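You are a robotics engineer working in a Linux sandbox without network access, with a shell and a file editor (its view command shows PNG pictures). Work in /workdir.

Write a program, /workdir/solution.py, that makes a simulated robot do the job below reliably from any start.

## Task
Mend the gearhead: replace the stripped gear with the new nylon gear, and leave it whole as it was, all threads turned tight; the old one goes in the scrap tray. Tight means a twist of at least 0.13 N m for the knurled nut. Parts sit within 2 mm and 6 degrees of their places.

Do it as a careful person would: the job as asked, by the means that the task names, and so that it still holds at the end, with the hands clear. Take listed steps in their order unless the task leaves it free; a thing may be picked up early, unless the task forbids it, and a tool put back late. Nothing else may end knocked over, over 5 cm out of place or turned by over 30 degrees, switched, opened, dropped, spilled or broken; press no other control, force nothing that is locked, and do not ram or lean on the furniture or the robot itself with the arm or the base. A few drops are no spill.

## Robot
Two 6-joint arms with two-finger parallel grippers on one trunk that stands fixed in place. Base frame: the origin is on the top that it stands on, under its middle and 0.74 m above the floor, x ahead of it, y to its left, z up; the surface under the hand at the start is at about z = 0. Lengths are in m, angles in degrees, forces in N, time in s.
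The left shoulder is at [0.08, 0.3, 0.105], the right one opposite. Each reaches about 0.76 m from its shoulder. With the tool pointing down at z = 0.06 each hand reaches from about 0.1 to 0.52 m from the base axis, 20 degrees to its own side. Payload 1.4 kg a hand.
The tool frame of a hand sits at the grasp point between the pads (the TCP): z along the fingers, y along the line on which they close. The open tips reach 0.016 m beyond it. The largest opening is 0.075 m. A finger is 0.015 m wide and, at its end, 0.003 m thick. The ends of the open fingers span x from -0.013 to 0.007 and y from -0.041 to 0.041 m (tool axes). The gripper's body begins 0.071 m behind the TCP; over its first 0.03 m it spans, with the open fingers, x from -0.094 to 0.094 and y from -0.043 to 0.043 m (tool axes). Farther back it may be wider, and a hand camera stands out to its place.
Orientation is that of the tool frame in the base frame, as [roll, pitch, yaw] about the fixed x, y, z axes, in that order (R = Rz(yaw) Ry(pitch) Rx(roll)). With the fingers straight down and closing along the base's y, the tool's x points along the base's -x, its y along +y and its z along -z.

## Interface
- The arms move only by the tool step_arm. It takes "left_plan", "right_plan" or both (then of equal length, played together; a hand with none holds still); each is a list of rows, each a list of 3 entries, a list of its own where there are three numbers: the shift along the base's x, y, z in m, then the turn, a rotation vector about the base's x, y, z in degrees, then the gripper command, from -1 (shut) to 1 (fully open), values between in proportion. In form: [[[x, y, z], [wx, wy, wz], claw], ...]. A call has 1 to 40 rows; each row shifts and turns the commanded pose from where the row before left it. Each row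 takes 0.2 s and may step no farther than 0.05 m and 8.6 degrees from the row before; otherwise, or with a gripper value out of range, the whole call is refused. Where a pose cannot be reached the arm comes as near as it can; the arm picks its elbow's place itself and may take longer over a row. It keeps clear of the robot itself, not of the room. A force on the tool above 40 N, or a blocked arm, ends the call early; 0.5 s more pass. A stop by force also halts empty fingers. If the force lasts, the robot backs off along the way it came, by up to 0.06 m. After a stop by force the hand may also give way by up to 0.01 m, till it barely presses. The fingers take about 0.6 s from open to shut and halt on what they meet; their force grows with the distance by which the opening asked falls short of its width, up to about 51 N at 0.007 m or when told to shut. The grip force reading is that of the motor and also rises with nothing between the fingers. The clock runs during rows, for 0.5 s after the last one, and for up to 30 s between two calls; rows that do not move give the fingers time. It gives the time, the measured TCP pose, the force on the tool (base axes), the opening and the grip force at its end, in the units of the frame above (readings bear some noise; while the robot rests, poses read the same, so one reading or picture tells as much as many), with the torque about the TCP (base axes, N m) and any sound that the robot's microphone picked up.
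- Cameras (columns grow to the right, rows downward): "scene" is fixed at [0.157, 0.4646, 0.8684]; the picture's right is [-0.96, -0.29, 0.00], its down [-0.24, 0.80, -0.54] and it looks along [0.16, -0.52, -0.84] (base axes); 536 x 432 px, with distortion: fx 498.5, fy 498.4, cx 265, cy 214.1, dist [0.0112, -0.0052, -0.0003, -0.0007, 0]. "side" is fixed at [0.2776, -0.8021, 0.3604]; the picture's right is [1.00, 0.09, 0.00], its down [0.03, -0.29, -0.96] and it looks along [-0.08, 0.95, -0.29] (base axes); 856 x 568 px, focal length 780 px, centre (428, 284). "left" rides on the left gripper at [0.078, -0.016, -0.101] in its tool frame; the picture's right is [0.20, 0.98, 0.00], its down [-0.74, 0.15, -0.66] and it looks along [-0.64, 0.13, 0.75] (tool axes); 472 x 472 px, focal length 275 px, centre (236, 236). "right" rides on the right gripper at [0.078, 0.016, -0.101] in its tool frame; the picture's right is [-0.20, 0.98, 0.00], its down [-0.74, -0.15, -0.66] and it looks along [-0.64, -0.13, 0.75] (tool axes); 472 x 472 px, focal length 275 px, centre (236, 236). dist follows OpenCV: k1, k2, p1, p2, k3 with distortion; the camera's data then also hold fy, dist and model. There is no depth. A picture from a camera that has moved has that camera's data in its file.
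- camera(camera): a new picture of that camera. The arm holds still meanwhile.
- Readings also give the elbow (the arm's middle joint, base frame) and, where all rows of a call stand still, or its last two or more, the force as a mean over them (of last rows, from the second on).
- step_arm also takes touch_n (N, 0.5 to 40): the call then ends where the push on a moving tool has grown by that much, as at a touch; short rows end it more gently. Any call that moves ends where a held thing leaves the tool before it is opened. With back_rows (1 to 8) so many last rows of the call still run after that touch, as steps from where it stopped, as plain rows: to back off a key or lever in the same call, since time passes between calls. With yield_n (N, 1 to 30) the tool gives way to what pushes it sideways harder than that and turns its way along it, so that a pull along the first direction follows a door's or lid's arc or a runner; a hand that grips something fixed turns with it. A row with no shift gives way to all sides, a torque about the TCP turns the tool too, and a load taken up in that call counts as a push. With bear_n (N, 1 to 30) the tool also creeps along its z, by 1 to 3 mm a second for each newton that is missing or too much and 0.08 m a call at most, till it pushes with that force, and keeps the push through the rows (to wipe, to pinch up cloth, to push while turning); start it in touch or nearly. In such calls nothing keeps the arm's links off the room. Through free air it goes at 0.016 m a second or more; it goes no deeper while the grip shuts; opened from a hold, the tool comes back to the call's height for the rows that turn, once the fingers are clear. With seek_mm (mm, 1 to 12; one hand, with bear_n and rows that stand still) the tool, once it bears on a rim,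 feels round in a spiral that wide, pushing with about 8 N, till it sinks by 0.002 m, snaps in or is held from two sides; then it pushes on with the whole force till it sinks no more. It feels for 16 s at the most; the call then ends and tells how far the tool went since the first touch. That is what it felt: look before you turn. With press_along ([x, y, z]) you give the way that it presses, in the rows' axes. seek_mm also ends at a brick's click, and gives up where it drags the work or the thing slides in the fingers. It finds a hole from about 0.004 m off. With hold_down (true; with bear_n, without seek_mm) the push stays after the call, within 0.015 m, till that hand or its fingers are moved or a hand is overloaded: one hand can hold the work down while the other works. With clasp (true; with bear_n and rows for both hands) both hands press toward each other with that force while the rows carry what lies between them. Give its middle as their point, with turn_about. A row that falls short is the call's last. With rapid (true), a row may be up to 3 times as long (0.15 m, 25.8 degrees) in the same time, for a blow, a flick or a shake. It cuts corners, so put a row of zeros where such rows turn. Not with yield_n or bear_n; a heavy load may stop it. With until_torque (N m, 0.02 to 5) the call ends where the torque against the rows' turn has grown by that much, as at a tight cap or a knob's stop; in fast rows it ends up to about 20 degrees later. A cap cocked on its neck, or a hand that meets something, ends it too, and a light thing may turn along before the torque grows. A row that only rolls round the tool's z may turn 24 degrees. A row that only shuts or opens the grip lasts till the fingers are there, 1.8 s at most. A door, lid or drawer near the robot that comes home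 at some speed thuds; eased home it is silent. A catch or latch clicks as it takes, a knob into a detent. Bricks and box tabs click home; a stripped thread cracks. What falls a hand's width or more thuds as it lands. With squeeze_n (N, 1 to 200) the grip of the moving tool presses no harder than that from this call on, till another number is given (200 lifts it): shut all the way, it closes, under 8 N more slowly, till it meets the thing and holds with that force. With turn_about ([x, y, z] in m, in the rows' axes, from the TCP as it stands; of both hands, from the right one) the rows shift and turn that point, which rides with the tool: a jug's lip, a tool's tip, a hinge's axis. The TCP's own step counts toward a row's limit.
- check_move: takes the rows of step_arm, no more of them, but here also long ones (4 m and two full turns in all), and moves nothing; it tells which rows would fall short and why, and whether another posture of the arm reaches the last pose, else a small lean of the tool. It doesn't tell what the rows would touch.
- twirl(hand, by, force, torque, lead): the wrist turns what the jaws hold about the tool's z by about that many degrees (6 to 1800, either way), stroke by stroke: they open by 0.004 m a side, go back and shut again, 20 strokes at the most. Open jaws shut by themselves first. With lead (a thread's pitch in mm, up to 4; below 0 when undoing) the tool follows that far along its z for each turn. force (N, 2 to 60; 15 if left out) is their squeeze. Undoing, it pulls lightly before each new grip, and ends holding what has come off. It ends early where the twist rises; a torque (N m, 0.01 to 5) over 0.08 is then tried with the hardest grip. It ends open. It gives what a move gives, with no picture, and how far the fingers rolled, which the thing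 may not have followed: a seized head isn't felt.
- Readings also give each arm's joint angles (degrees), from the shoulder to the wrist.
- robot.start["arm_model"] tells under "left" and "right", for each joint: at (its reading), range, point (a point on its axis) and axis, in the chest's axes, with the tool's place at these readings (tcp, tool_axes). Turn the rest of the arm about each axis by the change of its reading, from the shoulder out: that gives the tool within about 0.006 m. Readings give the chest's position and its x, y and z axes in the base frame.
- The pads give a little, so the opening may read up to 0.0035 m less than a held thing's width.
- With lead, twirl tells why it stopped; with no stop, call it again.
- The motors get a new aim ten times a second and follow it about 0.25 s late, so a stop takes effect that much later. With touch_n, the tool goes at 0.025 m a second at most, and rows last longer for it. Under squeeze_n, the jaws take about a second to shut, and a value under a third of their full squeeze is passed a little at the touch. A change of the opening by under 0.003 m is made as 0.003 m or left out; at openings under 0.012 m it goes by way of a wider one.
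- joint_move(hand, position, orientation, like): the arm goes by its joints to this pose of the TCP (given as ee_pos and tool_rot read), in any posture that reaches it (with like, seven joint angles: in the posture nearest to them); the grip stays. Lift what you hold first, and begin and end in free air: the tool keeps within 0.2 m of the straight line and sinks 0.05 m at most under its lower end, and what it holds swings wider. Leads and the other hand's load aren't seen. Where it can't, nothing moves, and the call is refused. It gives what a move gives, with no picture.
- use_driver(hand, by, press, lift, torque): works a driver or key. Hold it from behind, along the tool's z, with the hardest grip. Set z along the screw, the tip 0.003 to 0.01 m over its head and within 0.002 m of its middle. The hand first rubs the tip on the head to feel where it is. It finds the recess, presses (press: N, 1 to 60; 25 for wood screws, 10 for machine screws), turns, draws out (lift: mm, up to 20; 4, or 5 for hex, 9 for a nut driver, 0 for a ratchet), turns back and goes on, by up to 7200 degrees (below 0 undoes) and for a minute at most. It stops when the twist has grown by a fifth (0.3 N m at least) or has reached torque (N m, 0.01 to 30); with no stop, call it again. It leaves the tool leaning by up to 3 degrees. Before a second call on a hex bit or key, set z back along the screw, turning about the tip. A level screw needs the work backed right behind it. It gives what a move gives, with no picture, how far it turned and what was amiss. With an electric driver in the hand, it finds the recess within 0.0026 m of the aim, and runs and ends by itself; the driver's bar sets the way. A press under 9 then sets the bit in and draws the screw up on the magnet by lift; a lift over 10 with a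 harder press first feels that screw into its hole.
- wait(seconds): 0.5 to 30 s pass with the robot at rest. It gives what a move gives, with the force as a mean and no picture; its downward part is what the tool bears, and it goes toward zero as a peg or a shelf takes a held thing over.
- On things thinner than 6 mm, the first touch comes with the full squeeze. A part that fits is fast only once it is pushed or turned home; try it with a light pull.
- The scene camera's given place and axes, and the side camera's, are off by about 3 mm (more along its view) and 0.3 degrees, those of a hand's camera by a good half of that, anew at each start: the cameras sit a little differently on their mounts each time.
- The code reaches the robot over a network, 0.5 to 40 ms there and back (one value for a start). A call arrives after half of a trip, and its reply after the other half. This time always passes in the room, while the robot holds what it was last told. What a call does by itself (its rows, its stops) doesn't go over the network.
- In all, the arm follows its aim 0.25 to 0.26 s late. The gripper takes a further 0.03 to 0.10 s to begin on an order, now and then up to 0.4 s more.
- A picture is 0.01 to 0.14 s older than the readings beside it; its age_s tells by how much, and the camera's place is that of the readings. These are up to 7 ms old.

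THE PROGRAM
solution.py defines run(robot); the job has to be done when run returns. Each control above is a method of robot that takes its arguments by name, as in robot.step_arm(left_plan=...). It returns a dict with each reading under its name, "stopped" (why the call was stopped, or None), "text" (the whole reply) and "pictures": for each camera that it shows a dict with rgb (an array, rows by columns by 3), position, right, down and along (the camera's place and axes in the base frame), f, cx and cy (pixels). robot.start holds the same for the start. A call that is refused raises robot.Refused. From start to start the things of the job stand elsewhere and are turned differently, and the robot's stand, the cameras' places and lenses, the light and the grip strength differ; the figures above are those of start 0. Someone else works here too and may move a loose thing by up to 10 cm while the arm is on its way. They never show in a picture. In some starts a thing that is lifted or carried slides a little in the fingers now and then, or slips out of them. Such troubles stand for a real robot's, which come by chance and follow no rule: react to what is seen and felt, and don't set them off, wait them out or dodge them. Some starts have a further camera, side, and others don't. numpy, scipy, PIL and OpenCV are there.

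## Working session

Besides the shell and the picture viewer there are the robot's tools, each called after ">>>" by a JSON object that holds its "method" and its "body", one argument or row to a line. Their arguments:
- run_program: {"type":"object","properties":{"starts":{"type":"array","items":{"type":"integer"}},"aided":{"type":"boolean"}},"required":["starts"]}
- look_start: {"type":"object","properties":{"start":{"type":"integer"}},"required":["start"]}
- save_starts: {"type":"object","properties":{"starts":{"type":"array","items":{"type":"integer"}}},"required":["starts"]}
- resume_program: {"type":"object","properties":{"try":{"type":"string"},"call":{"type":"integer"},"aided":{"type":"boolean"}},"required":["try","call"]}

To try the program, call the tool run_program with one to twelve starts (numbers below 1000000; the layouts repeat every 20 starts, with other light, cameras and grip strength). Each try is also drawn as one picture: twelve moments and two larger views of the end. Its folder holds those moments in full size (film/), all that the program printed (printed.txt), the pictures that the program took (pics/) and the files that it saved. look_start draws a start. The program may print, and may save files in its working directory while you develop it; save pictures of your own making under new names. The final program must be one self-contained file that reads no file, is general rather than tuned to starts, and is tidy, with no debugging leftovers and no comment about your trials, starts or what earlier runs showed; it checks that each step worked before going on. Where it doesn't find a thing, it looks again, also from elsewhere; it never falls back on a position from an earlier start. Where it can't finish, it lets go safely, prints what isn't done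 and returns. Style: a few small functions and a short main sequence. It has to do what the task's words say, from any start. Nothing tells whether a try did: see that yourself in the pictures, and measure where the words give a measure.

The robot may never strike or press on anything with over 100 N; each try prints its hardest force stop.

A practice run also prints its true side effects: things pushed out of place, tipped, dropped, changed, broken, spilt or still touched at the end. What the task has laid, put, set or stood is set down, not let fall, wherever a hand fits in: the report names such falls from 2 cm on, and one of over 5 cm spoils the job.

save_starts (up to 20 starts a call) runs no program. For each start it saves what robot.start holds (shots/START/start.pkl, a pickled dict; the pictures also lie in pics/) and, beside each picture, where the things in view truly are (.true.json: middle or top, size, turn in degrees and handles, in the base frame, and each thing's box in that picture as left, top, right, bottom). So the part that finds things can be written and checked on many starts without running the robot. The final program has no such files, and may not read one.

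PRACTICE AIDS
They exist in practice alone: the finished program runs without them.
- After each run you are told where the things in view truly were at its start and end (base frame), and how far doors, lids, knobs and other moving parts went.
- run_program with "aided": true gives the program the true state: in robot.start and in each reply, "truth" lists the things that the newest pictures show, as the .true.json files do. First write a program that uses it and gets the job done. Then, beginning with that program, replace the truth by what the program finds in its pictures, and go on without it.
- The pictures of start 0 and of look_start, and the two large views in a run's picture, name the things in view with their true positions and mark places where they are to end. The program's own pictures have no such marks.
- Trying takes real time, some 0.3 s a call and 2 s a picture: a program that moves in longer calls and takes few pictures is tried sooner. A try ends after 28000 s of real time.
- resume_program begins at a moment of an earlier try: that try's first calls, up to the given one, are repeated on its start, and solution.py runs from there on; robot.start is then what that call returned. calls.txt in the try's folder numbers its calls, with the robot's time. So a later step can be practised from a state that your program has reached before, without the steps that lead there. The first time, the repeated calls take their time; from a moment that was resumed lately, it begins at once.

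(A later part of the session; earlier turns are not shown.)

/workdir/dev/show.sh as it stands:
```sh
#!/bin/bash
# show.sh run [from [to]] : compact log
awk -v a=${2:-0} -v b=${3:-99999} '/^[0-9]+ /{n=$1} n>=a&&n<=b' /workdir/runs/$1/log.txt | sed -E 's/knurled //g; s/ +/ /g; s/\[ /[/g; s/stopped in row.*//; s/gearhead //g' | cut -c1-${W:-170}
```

View /workdir/pics/z1.png

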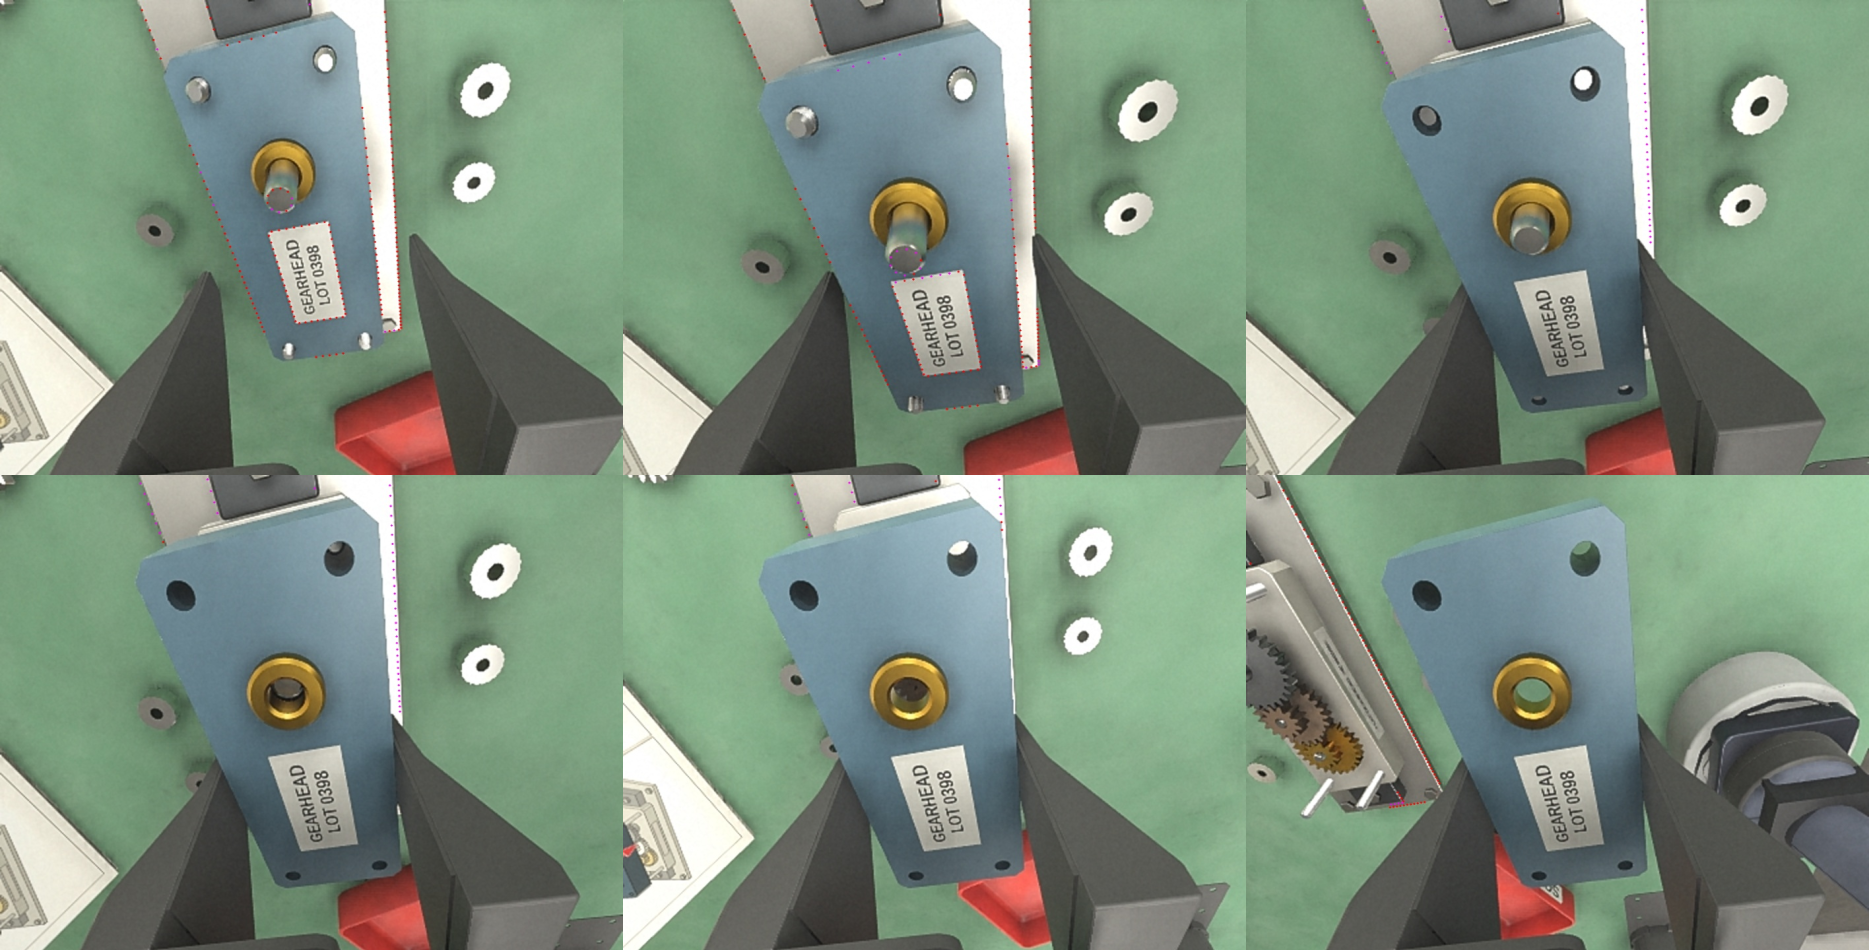

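```bash
cd /workdir; cat dev/e5.py; W=200 dev/show.sh 009_start7 | grep -v "^ #" | tail -45; W=200 dev/show.sh 008_start7 | grep -i "until" | cut -c1-220 | tail -12
```

```text
def run(robot):
    robot=Spy(robot,('005_start7',14))
    T={t['name']:t for t in robot.start['truth']}
    G=level(np.array(T['gearhead cover']['centre'])*[1,1,0])
    a=Arm(robot,'right')
    a.move(down([.27,-.27,.125],0)); log(a.find_mount())
    nuts=[0,1,2,3]
    def sight():
        v=a.look(); ok=a.locate(v,G,*gearhead_outline(nuts)); log('   true',apply(np.linalg.inv(G),a.pose()[:3,3])*1000,a.pose()[:3,2]); return v
    def where(): log('      at',apply(np.linalg.inv(G),a.pose()[:3,3])*1000,'yaw %.1f'%(a.yaw()/DEG),a.pose()[:2,2]/DEG,a.angles()/DEG)
    p=apply(G,[*STUDS[0],0]); yaw=a.bearing(p)
    a.move(down(p+[0,0,.125],yaw)); sight()
    a.move(down(p+[0,0,.092],yaw),jaws=.03); sight()
    a.settle(down(p+[0,0,.092],yaw))
    a.move(down(p+[0,0,.0725],yaw),pace=.01); a.settle(down(p+[0,0,.0725],yaw)); sight()
    z=.0745
    def roll(y0,y1,z0,z1,step=8,**kw):
        n=int(abs(y1-y0)/step)+1
        aims=[a.aim_for(down(p+[0,0,z0+(z1-z0)*k/n],yaw+(y0+(y1-y0)*k/n)*DEG)) for k in range(1,n+1)]
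        steps=[gap(b,c) for b,c in zip(aims,[a.aim]+aims)]
        a.play(steps,**kw); where()
    a.jaws=.027
    def tr():
        n=min((t for t in robot.last['truth'] if t['name']=='knurled nut'),key=lambda t:norm(np.array(t['centre'][:2])-p[:2]))
        return n['yaw']
    def step(y0,y1,**kw):
        n=int(abs(y1-y0)/8.1)+1
        aims=[a.aim_for(down(p+[0,0,z],yaw+(y0+(y1-y0)*k/n)*DEG)) for k in range(1,n+1)]
        QUIET[1]=True
        a.play([gap(b,c) for b,c in zip(aims,[a.aim]+aims)],**kw)
        QUIET[1]=False
        g=gap(a.aim,a.reading()); q=a.chain.solve(a.aim,a.angles())
        log('y %d lag %.2f j6 %.2f'%(y1,g[5]/DEG,(q-a.angles())[5]/DEG),'Mz',a.read('moment')[2],'F',a.read('wrist_force'),'off',(g[:3]@a.aim[:3,:3]*1000).round(1),'nut',tr(),'gf %.0f o %.1f'%(a.read('finger_force'),a.read('opening')*1000),a.reply['stopped'] or '',[v for k,v in a.reply.items() if 'sound' in k or 'heard' in k])
    roll(0,40,.0725,z); a.settle(down(p+[0,0,z],yaw+40*DEG)); sight()
    a.grip(0); a.play([np.zeros(6)]*3)
    for y in range(40,100,4): step(y,y+4)
    for y in range(100,-60,-4):
        step(y,y-4)
        if norm(gap(a.aim,a.reading())[:2])>.007: break
    sight()
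y 92 lag 0.83 j6 -0.83 Mz -0.03 F [0.4, -1.3, -0.4] off [0. 0.4 0.3] nut -40.0 gf 51 o 17.0 []
y 96 lag 0.73 j6 -0.64 Mz -0.05 F [0.5, 0.2, 0.0] off [0.1 0.4 0.2] nut -36.0 gf 51 o 17.0 []
y 100 lag 0.83 j6 -0.78 Mz -0.05 F [1.0, 0.2, 1.3] off [0.1 0.8 0.4] nut -32.0 gf 51 o 17.0 []
y 96 lag -0.37 j6 0.42 Mz 0.03 F [-1.1, -2.4, 0.2] off [0. 0.6 0.3] nut -34.0 gf 51 o 17.0 []
y 92 lag -0.67 j6 0.80 Mz 0.05 F [0.0, -0.4, -0.1] off [-0.3 0.5 0.2] nut -38.0 gf 51 o 17.0 []
y 88 lag -0.37 j6 0.34 Mz 0.06 F [-2.8, -4.5, -0.7] off [-0.2 0.1 0.4] nut -42.0 gf 51 o 17.0 []
y 84 lag -0.67 j6 0.64 Mz 0.03 F [-0.3, -0.1, 0.5] off [-0.6 0.4 0.5] nut -46.0 gf 51 o 17.0 []
y 80 lag -0.37 j6 0.28 Mz 0.06 F [-2.0, -1.9, -0.1] off [-0.7 0.1 0.3] nut -50.0 gf 52 o 17.0 []
y 76 lag -0.47 j6 0.35 Mz 0.04 F [1.4, 0.6, -0.5] off [-0.7 0.3 0.6] nut -54.0 gf 51 o 17.0 []
y 72 lag -0.67 j6 0.67 Mz 0.06 F [-2.4, -0.6, 0.1] off [-1.1 0.2 0.2] nut -58.0 gf 51 o 17.0 []
y 68 lag -0.77 j6 0.44 Mz 0.13 F [-0.7, -1.1, -0.5] off [0.1 0.1 0.3] nut -62.0 gf 51 o 17.0 []
y 64 lag -0.87 j6 0.78 Mz 0.07 F [-0.5, -0.2, 0.3] off [-0.9 0.4 -0.1] nut -66.0 gf 51 o 17.0 []
y 60 lag -0.47 j6 0.33 Mz 0.02 F [-0.8, -1.2, 0.7] off [-1.3 0.3 0. ] nut -70.0 gf 51 o 17.0 []
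y 56 lag -0.47 j6 0.27 Mz 0.04 F [-2.5, -2.4, -0.2] off [-1.5 -0.1 0.1] nut -74.0 gf 51 o 17.0 []
y 52 lag -0.57 j6 0.47 Mz 0.01 F [-2.0, 0.4, -0.7] off [-1.3 0.3 0. ] nut -78.0 gf 51 o 17.0 []
y 48 lag -0.77 j6 0.59 Mz 0.02 F [0.2, -0.3, 0.5] off [-1.2 0.5 0.2] nut -82.0 gf 51 o 17.0 []
y 44 lag -0.67 j6 0.50 Mz 0.06 F [0.6, 1.0, 2.1] off [-1.1 0.6 0.1] nut -86.0 gf 51 o 17.0 []
y 40 lag -0.87 j6 0.58 Mz 0.07 F [-0.8, -2.3, 0.5] off [-1.4 0.2 -0. ] nut -90.0 gf 51 o 17.0 []
y 36 lag -1.07 j6 0.75 Mz 0.08 F [-1.7, -1.7, 0.1] off [-1.3 0.4 -0.1] nut -93.0 gf 51 o 17.0 []
y 32 lag -1.37 j6 0.82 Mz 0.11 F [-1.5, -4.2, -0.6] off [-0.7 -0.9 -0.2] nut -97.0 gf 51 o 17.0 []
y 28 lag -1.57 j6 1.19 Mz 0.09 F [1.0, 1.1, 0.2] off [-0.7 0.7 -0.2] nut -101.0 gf 51 o 17.0 []
y 24 lag -1.57 j6 1.16 Mz 0.2 F [3.0, 1.1, -0.6] off [-0.3 0.6 -0.2] nut -105.0 gf 51 o 17.0 []
y 20 lag -1.87 j6 1.45 Mz 0.12 F [0.1, -0.1, 1.4] off [-0.4 0.7 -0.3] nut -108.0 gf 51 o 17.0 []
y 16 lag -2.16 j6 1.68 Mz 0.16 F [2.0, 0.5, 0.2] off [-0.5 0.8 -0.3] nut -112.0 gf 51 o 17.0 []
y 12 lag -2.26 j6 1.81 Mz 0.32 F [3.1, 0.3, 1.1] off [-0.2 0.6 -0.3] nut -116.0 gf 51 o 17.0 []
y 8 lag -2.47 j6 1.96 Mz 0.23 F [0.4, -0.9, 1.5] off [-1.5 0.9 -0.1] nut -119.0 gf 51 o 17.0 []
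y 4 lag -2.97 j6 2.46 Mz 0.23 F [0.1, -0.1, 0.3] off [-0.5 0.8 -0.5] nut -122.0 gf 51 o 17.0 []
y 0 lag -3.07 j6 2.59 Mz 0.26 F [-0.4, -0.5, 0.4] off [-0.7 0.9 -0.6] nut -125.0 gf 51 o 17.0 []
y -4 lag -3.37 j6 2.87 Mz 0.49 F [-3.1, -0.5, -0.7] off [-0.8 1.2 -0.6] nut -128.0 gf 51 o 17.0 []
y -8 lag -3.56 j6 2.98 Mz 0.37 F [1.2, -0.2, 1.2] off [0.1 0.9 -0.5] nut -130.0 gf 51 o 17.0 []
y -12 lag -3.36 j6 2.74 Mz 0.32 F [0.9, -0.6, -0.6] off [0.3 0.9 -0.6] nut -130.0 gf 51 o 17.4 []
y -16 lag -2.57 j6 2.32 Mz 0.19 F [-2.2, 1.0, 1.1] off [0.2 1.1 -0.6] nut -130.0 gf 51 o 17.4 []
y -20 lag -2.17 j6 1.77 Mz 0.29 F [2.0, -1.4, 5.4] off [1. 0.1 -1. ] nut -130.0 gf 51 o 17.4 []
y -24 lag -1.97 j6 1.61 Mz 0.21 F [-1.4, -3.5, -0.4] off [-0.2 0.8 -0.7] nut -130.0 gf 50 o 17.0 []
y -28 lag -1.97 j6 1.79 Mz 0.1 F [-2.9, -1.1, -0.4] off [1. 0.9 -0.9] nut -130.0 gf 51 o 17.0 []
y -32 lag -2.47 j6 2.27 Mz 0.21 F [1.8, 0.2, 1.2] off [0.9 0.7 -0.8] nut -131.0 gf 51 o 17.0 []
y -36 lag -3.07 j6 2.83 Mz 0.26 F [0.7, -0.1, 1.9] off [1.2 0.9 -0.9] nut -131.0 gf 51 o 17.0 []
y -40 lag -3.37 j6 3.01 Mz 0.41 F [1.3, 0.4, 1.6] off [1.2 0.8 -0.8] nut -131.0 gf 51 o 17.0 []
y -44 lag -2.87 j6 2.49 Mz 0.28 F [2.8, -0.2, 0.9] off [1. 0.7 -0.8] nut -131.0 gf 51 o 17.4 []
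y -48 lag -2.77 j6 2.40 Mz 0.25 F [-1.1, 0.8, -5.3] off [-0.1 1.5 -0.4] nut -132.0 gf 50 o 17.4 []
y -52 lag -2.27 j6 1.82 Mz 0.17 F [-1.0, -0.3, 0.1] off [0.7 0.9 -0.9] nut -132.0 gf 51 o 17.4 []
y -56 lag -1.97 j6 1.65 Mz 0.13 F [0.9, -0.4, 1.6] off [0.3 0.7 -0.8] nut -132.0 gf 51 o 17.0 []
y -60 lag -2.07 j6 1.72 Mz 0.16 F [1.2, -1.0, -0.4] off [0.8 0.7 -1. ] nut -132.0 gf 51 o 17.0 []
79 camera right
 true [-19.47 -59.529 73.392] [0.002 -0.012 -1. ]
```

```bash
cd /workdir; for r in 010_start16 010_start7 010_start2; do echo $r; dev/show.sh $r | grep "stroke" | head -40 | sed 's/ # stroke //' | tr '\n' ';'; echo; done; dev/show.sh 010_start16 14 33
```

```text
010_start16
0 [-0.39 0.89 7.98] 0.32;1 [-0.29 0.79 7.62] 0.42;2 [-0.89 0.89 7.87] 0.52;3 [-0.59 0.6 7.81] 0.41;4 [-0.49 0.5 6.46] 0.52;5 [0.02 0.5 7.4 ] 0.51;6 [-0.28 0.4 7.95] 0.71;7 [-0.88 1. 6.49] 0.62;8 [0.42 -0.4 0.94] 0.22;0 [0.25 1.47 8.23] 0.5;1 [0.35 0.87 6.67] 0.41;2 [-0.25 1.57 6.62] 0.81;3 [-0.05 1.07 6.66] 0.4;4 [-0.45 1.58 6.81] 0.51;5 [-0.25 1.18 5.85] 0.7;6 [-0.85 1.48 6.4 ] 0.7;7 [-1.35 1.68 6.34] 0.8;8 [0.55 -1.62 0.58] 0.21;0 [-0.22 -0.12 7.36] 0.78;1 [-1.62 0.29 6.3 ] 0.9;2 [-0.52 0.29 7.14] 0.89;3 [-0.92 -0.01 6.19] 0.89;4 [-1.41 0.19 6.33] 0.8;5 [-0.51 0.19 5.88] 0.49;6 [-0.81 -0.11 5.52] 0.4;7 [-1.61 -0.2 6.17] 0.79;8 [2.29 -2.9 0.51] 0.01;0 [1.04 -0.84 8.03] 0.49;1 [-1.05 -0.23 6.78] 0.4;2 [-0.75 -1.03 6.12] 0.6;3 [-0.85 -0.73 5.67] 0.31;4 [-1.44 0.38 5.41] 0.31;5 [-1.04 -0.42 5.55] 0.21;6 [-0.84 -0.11 6.8 ] 0.11;7 [-0.93 -0.31 6.14] 0.21;8 [1.87 -1.41 -0.21] -0.47;
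010_start7
0 [0.04 0.26 6.69] 0.57;1 [0.34 0.45 9.04] 0.57;2 [0.14 0.75 8.39] 0.57;3 [1.43 -0.36 7.53] 0.77;4 [0.53 0.04 8.58] 0.37;5 [0.63 -0.17 8.02] 0.57;6 [-0.27 1.13 7.17] 0.77;7 [1.12 0.12 8.41] 0.47;8 [-0.28 0.02 1.26] 0.67;0 [1.19 -0.49 6.2 ] 0.76;1 [1.3 -0.2 9.44] 0.65;2 [2.2 -0.71 8.99] 0.85;3 [0.7 0.59 9.04] 0.66;4 [1.11 -0.82 9.18] 0.75;5 [1.11 -0.22 8.83] 1.06;6 [1.61 -0.33 9.07] 0.86;7 [1.51 -0.14 8.82] 0.85;8 [0.92 1.96 3.07] 0.66;0 [-0.08 0.35 7.26] 1.0;1 [1.02 0.74 9.7 ] 0.9;2 [-0.87 0.44 9.35] 1.0;3 [1.14 -0.07 9.39] 1.1;4 [0.04 0.72 9.54] 0.9;5 [0.55 0.91 9.48] 1.1;6 [0.55 0.7 9.73] 1.1;7 [1.26 0.39 8.67] 0.9;8 [1.57 0.88 4.22] 0.7;9 [0. 0. 0.] 0.0;
010_start2
0 [-0.24 2. 7.67] 0.45;1 [0.26 1.89 8.72] 0.74;2 [0.35 1.79 8.37] 0.64;3 [0.65 1.88 8.51] 0.74;4 [-0.35 1.97 8.66] 0.64;5 [1.64 1.56 7.11] 0.44;6 [0.84 1.75 7.85] 0.54;7 [0.94 1.94 8.1 ] 0.54;8 [1.53 1.63 3.25] 0.54;0 [1.96 1.04 8.34] 0.66;1 [2.57 0.73 8.59] 0.46;2 [2.98 0.93 9.43] 0.46;3 [2.98 0.72 8.38] 0.46;4 [3.29 0.71 8.92] 0.76;5 [3.29 0.6 8.37] 0.66;6 [3.3 0.39 8.02] 0.36;7 [3.51 0.59 8.56] 0.46;8 [-0.49 3.18 1.31] 0.56;0 [1.35 -0.76 8.16] 0.65;1 [1.75 -1.25 10.71] 0.45;2 [1.75 -0.95 10.75] 0.65;3 [1.35 -1.14 11.3 ] 0.65;4 [1.65 -1.43 11.55] 0.65;5 [1.95 -0.82 11.1 ] 0.85;6 [1.54 -1.52 10.94] 0.65;7 [1.94 -1.21 11.19] 0.64;8 [1.94 -2.3 4.54] 0.54;9 [1.24 -2.1 11.28] 2.54;10 [1.64 -3.29 5.23] 0.44;11 [1.04 -0.48 7.08] 1.22;12 [1.53 -1.78 9.72] 1.24;13 [1.73 -3.77 4.17] 0.44;
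14 step r n1 d[-0.2 -0.1 -25.5] w[-0. 0. 0.] g27.0 -> t13/30 [248.8 -139.3 99.1] F [1.0, -0.1, 1.0] Mz 0.02 o27.1 gf0 
15 camera right
 # locate share 0.65 n 154 [-0.2 -0.1 -0. -0.2 0.2 0.7]
 # at [-20.18 -58.54 99.74]
16 step r n3 d[0.1 0.1 -25. ] w[0. -0. -0.] g27.0 -> t14/33 [249.2 -138.5 75.4] F [0.8, 0.7, 0.4] Mz 0.03 o27.1 gf0 
17 step r n1 d[0.1 -0.9 -1.1] w[0. 0.1 -0. ] g27.0 -> t15/35 [249. -139.9 73.2] F [0.5, 0.3, -0.2] Mz 0.02 o27.1 gf0 
18 step r n15 d[0.5 -0.9 7.4] w[8.6 -0.8 231.9] g0.0 -> t19/49 [250.4 -142.4 72.2] F [1.1, 0.2, -7.0] Mz 0.0 o16.9 gf54 
 truth: nut [251, -139, 60] t0 y140 | nut [251, -21, 60] t0 y-90 | nut [290, -139, 60] t0 y-90
 # stroke 0 [-0.39 0.89 7.98] 0.32
19 step r n29 d[0. 0. 0.6] w[-0. 0. 0.] g0.0 -> t26/71 [250.3 -142.3 73.2] F [1.1, -0.5, -7.2] Mz -0.04 o17.2 gf53 
 truth: nut [251, -139, 61] t0 y12
 # stroke 1 [-0.29 0.79 7.62] 0.42
20 step r n29 d[0. 0. 0.6] w[-0. 0. 0.] g0.0 -> t32/93 [250.9 -142.4 73.6] F [3.7, 0.1, -6.8] Mz -0.03 o17.4 gf53 
 truth: nut [251, -139, 61] t0 y-117
 # stroke 2 [-0.89 0.89 7.87] 0.52
21 step r n29 d[0. 0. 0.6] w[-0. 0. 0.] g0.0 -> t39/112 [250.6 -142.1 74.3] F [0.2, 0.4, -6.0] Mz 0.0 o17.2 gf53 
 truth: nut [251, -139, 62] t0 y113
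 # stroke 3 [-0.59 0.6 7.81] 0.41
22 step r n29 d[0. 0. 0.6] w[-0. 0. 0.] g0.0 -> t46/126 [250.5 -142. 76.3] F [2.0, -0.6, -6.7] Mz -0.03 o17.2 gf53 
 truth: nut [251, -139, 63] t0 y-15
 # stroke 4 [-0.49 0.5 6.46] 0.52
23 step r n29 d[0. 0. 0.6] w[-0. 0. 0.] g0.0 -> t52/137 [250. -142. 76.] F [3.7, 0.6, -6.6] Mz -0.04 o17.4 gf53 
 truth: nut [251, -139, 63] t0 y-143
 # stroke 5 [0.02 0.5 7.4 ] 0.51
24 step r n29 d[0. 0. 0.6] w[-0. 0. 0.] g0.0 -> t59/149 [250.3 -141.9 76.1] F [2.2, -1.9, -6.0] Mz -0.03 o17.4 gf53 
 truth: nut [251, -139, 64] t0 y87
 # stroke 6 [-0.28 0.4 7.95] 0.71
25 step r n29 d[0. 0. 0.6] w[-0. 0. 0.] g0.0 -> t66/165 [250.9 -142.5 78.2] F [3.4, 0.5, -7.0] Mz 0.01 o16.9 gf52 
 truth: nut [251, -139, 65] t0 y-42
 # stroke 7 [-0.88 1. 6.49] 0.62
26 step r n29 d[0. 0. 0.6] w[-0. 0. 0.] g0.0 -> t73/177 [249.6 -141.1 84.4] F [1.0, 0.3, -0.7] Mz 0.0 o17.4 gf53 
 truth: nut [249, -139, 72] t1 y-171
 # stroke 8 [0.42 -0.4 0.94] 0.22
27 step r n19 d[99.9 60. 39. ] w[-4.4 -0.7 -118.3] g0.0 -> t77/187 [350.3 -79.4 126.3] F [1.8, 1.5, 0.3] Mz 0.04 o17.4 gf53 
 truth: nut [350, -75, 111] t0 y72
28 camera right
 # locate share 0.88 n 224 [-1.3 1.5 -0. -1.1 1.9 3.6]
 # at [78.81 3.73 126.82]
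 # spot [348. -96. 0.] 0.0 0 25
29 step r n4 d[1.4 -2. -91.3] w[0.1 -0.1 -0.2] g0.0 -> t78/191 [349.5 -82.3 36.7] F [-0.2, -0.7, 0.8] Mz 0.0 o17.4 gf53 
 truth: nut [349, -79, 22] t0 y71
30 step r n3 d[-0. -0.1 -16. ] w[0. -0. -0.] g0.0 -> t80/195 [348.9 -82.8 21.6] F [-0.2, -0.1, 3.4] Mz 0.02 o17.4 gf53 
 truth: nut [349, -79, 7] t0 y71
 # set down 0.59
31 step r n3 d[-2.4 0.7 4.6] w[0.3 -0.2 0.2] g29.5 -> t81/198 [347.9 -82.3 21.9] F [0.07, 0.24, 0.09] Mz 0.0 o29.3 gf0 
32 step r n8 d[-59.1 -58.4 101. ] w[2.4 -0.2 77. ] g27.0 -> t83/201 [289.8 -141.9 123.2] F [2.8, 1.6, 1.5] Mz -0.04 o26.4 gf0 
33 camera right
 # locate share 0.93 n 258 [-0.7 -0.5 -0.1 -2.6 1.8 -5.6]
 # at [19.13 -60.4 125.27]
```

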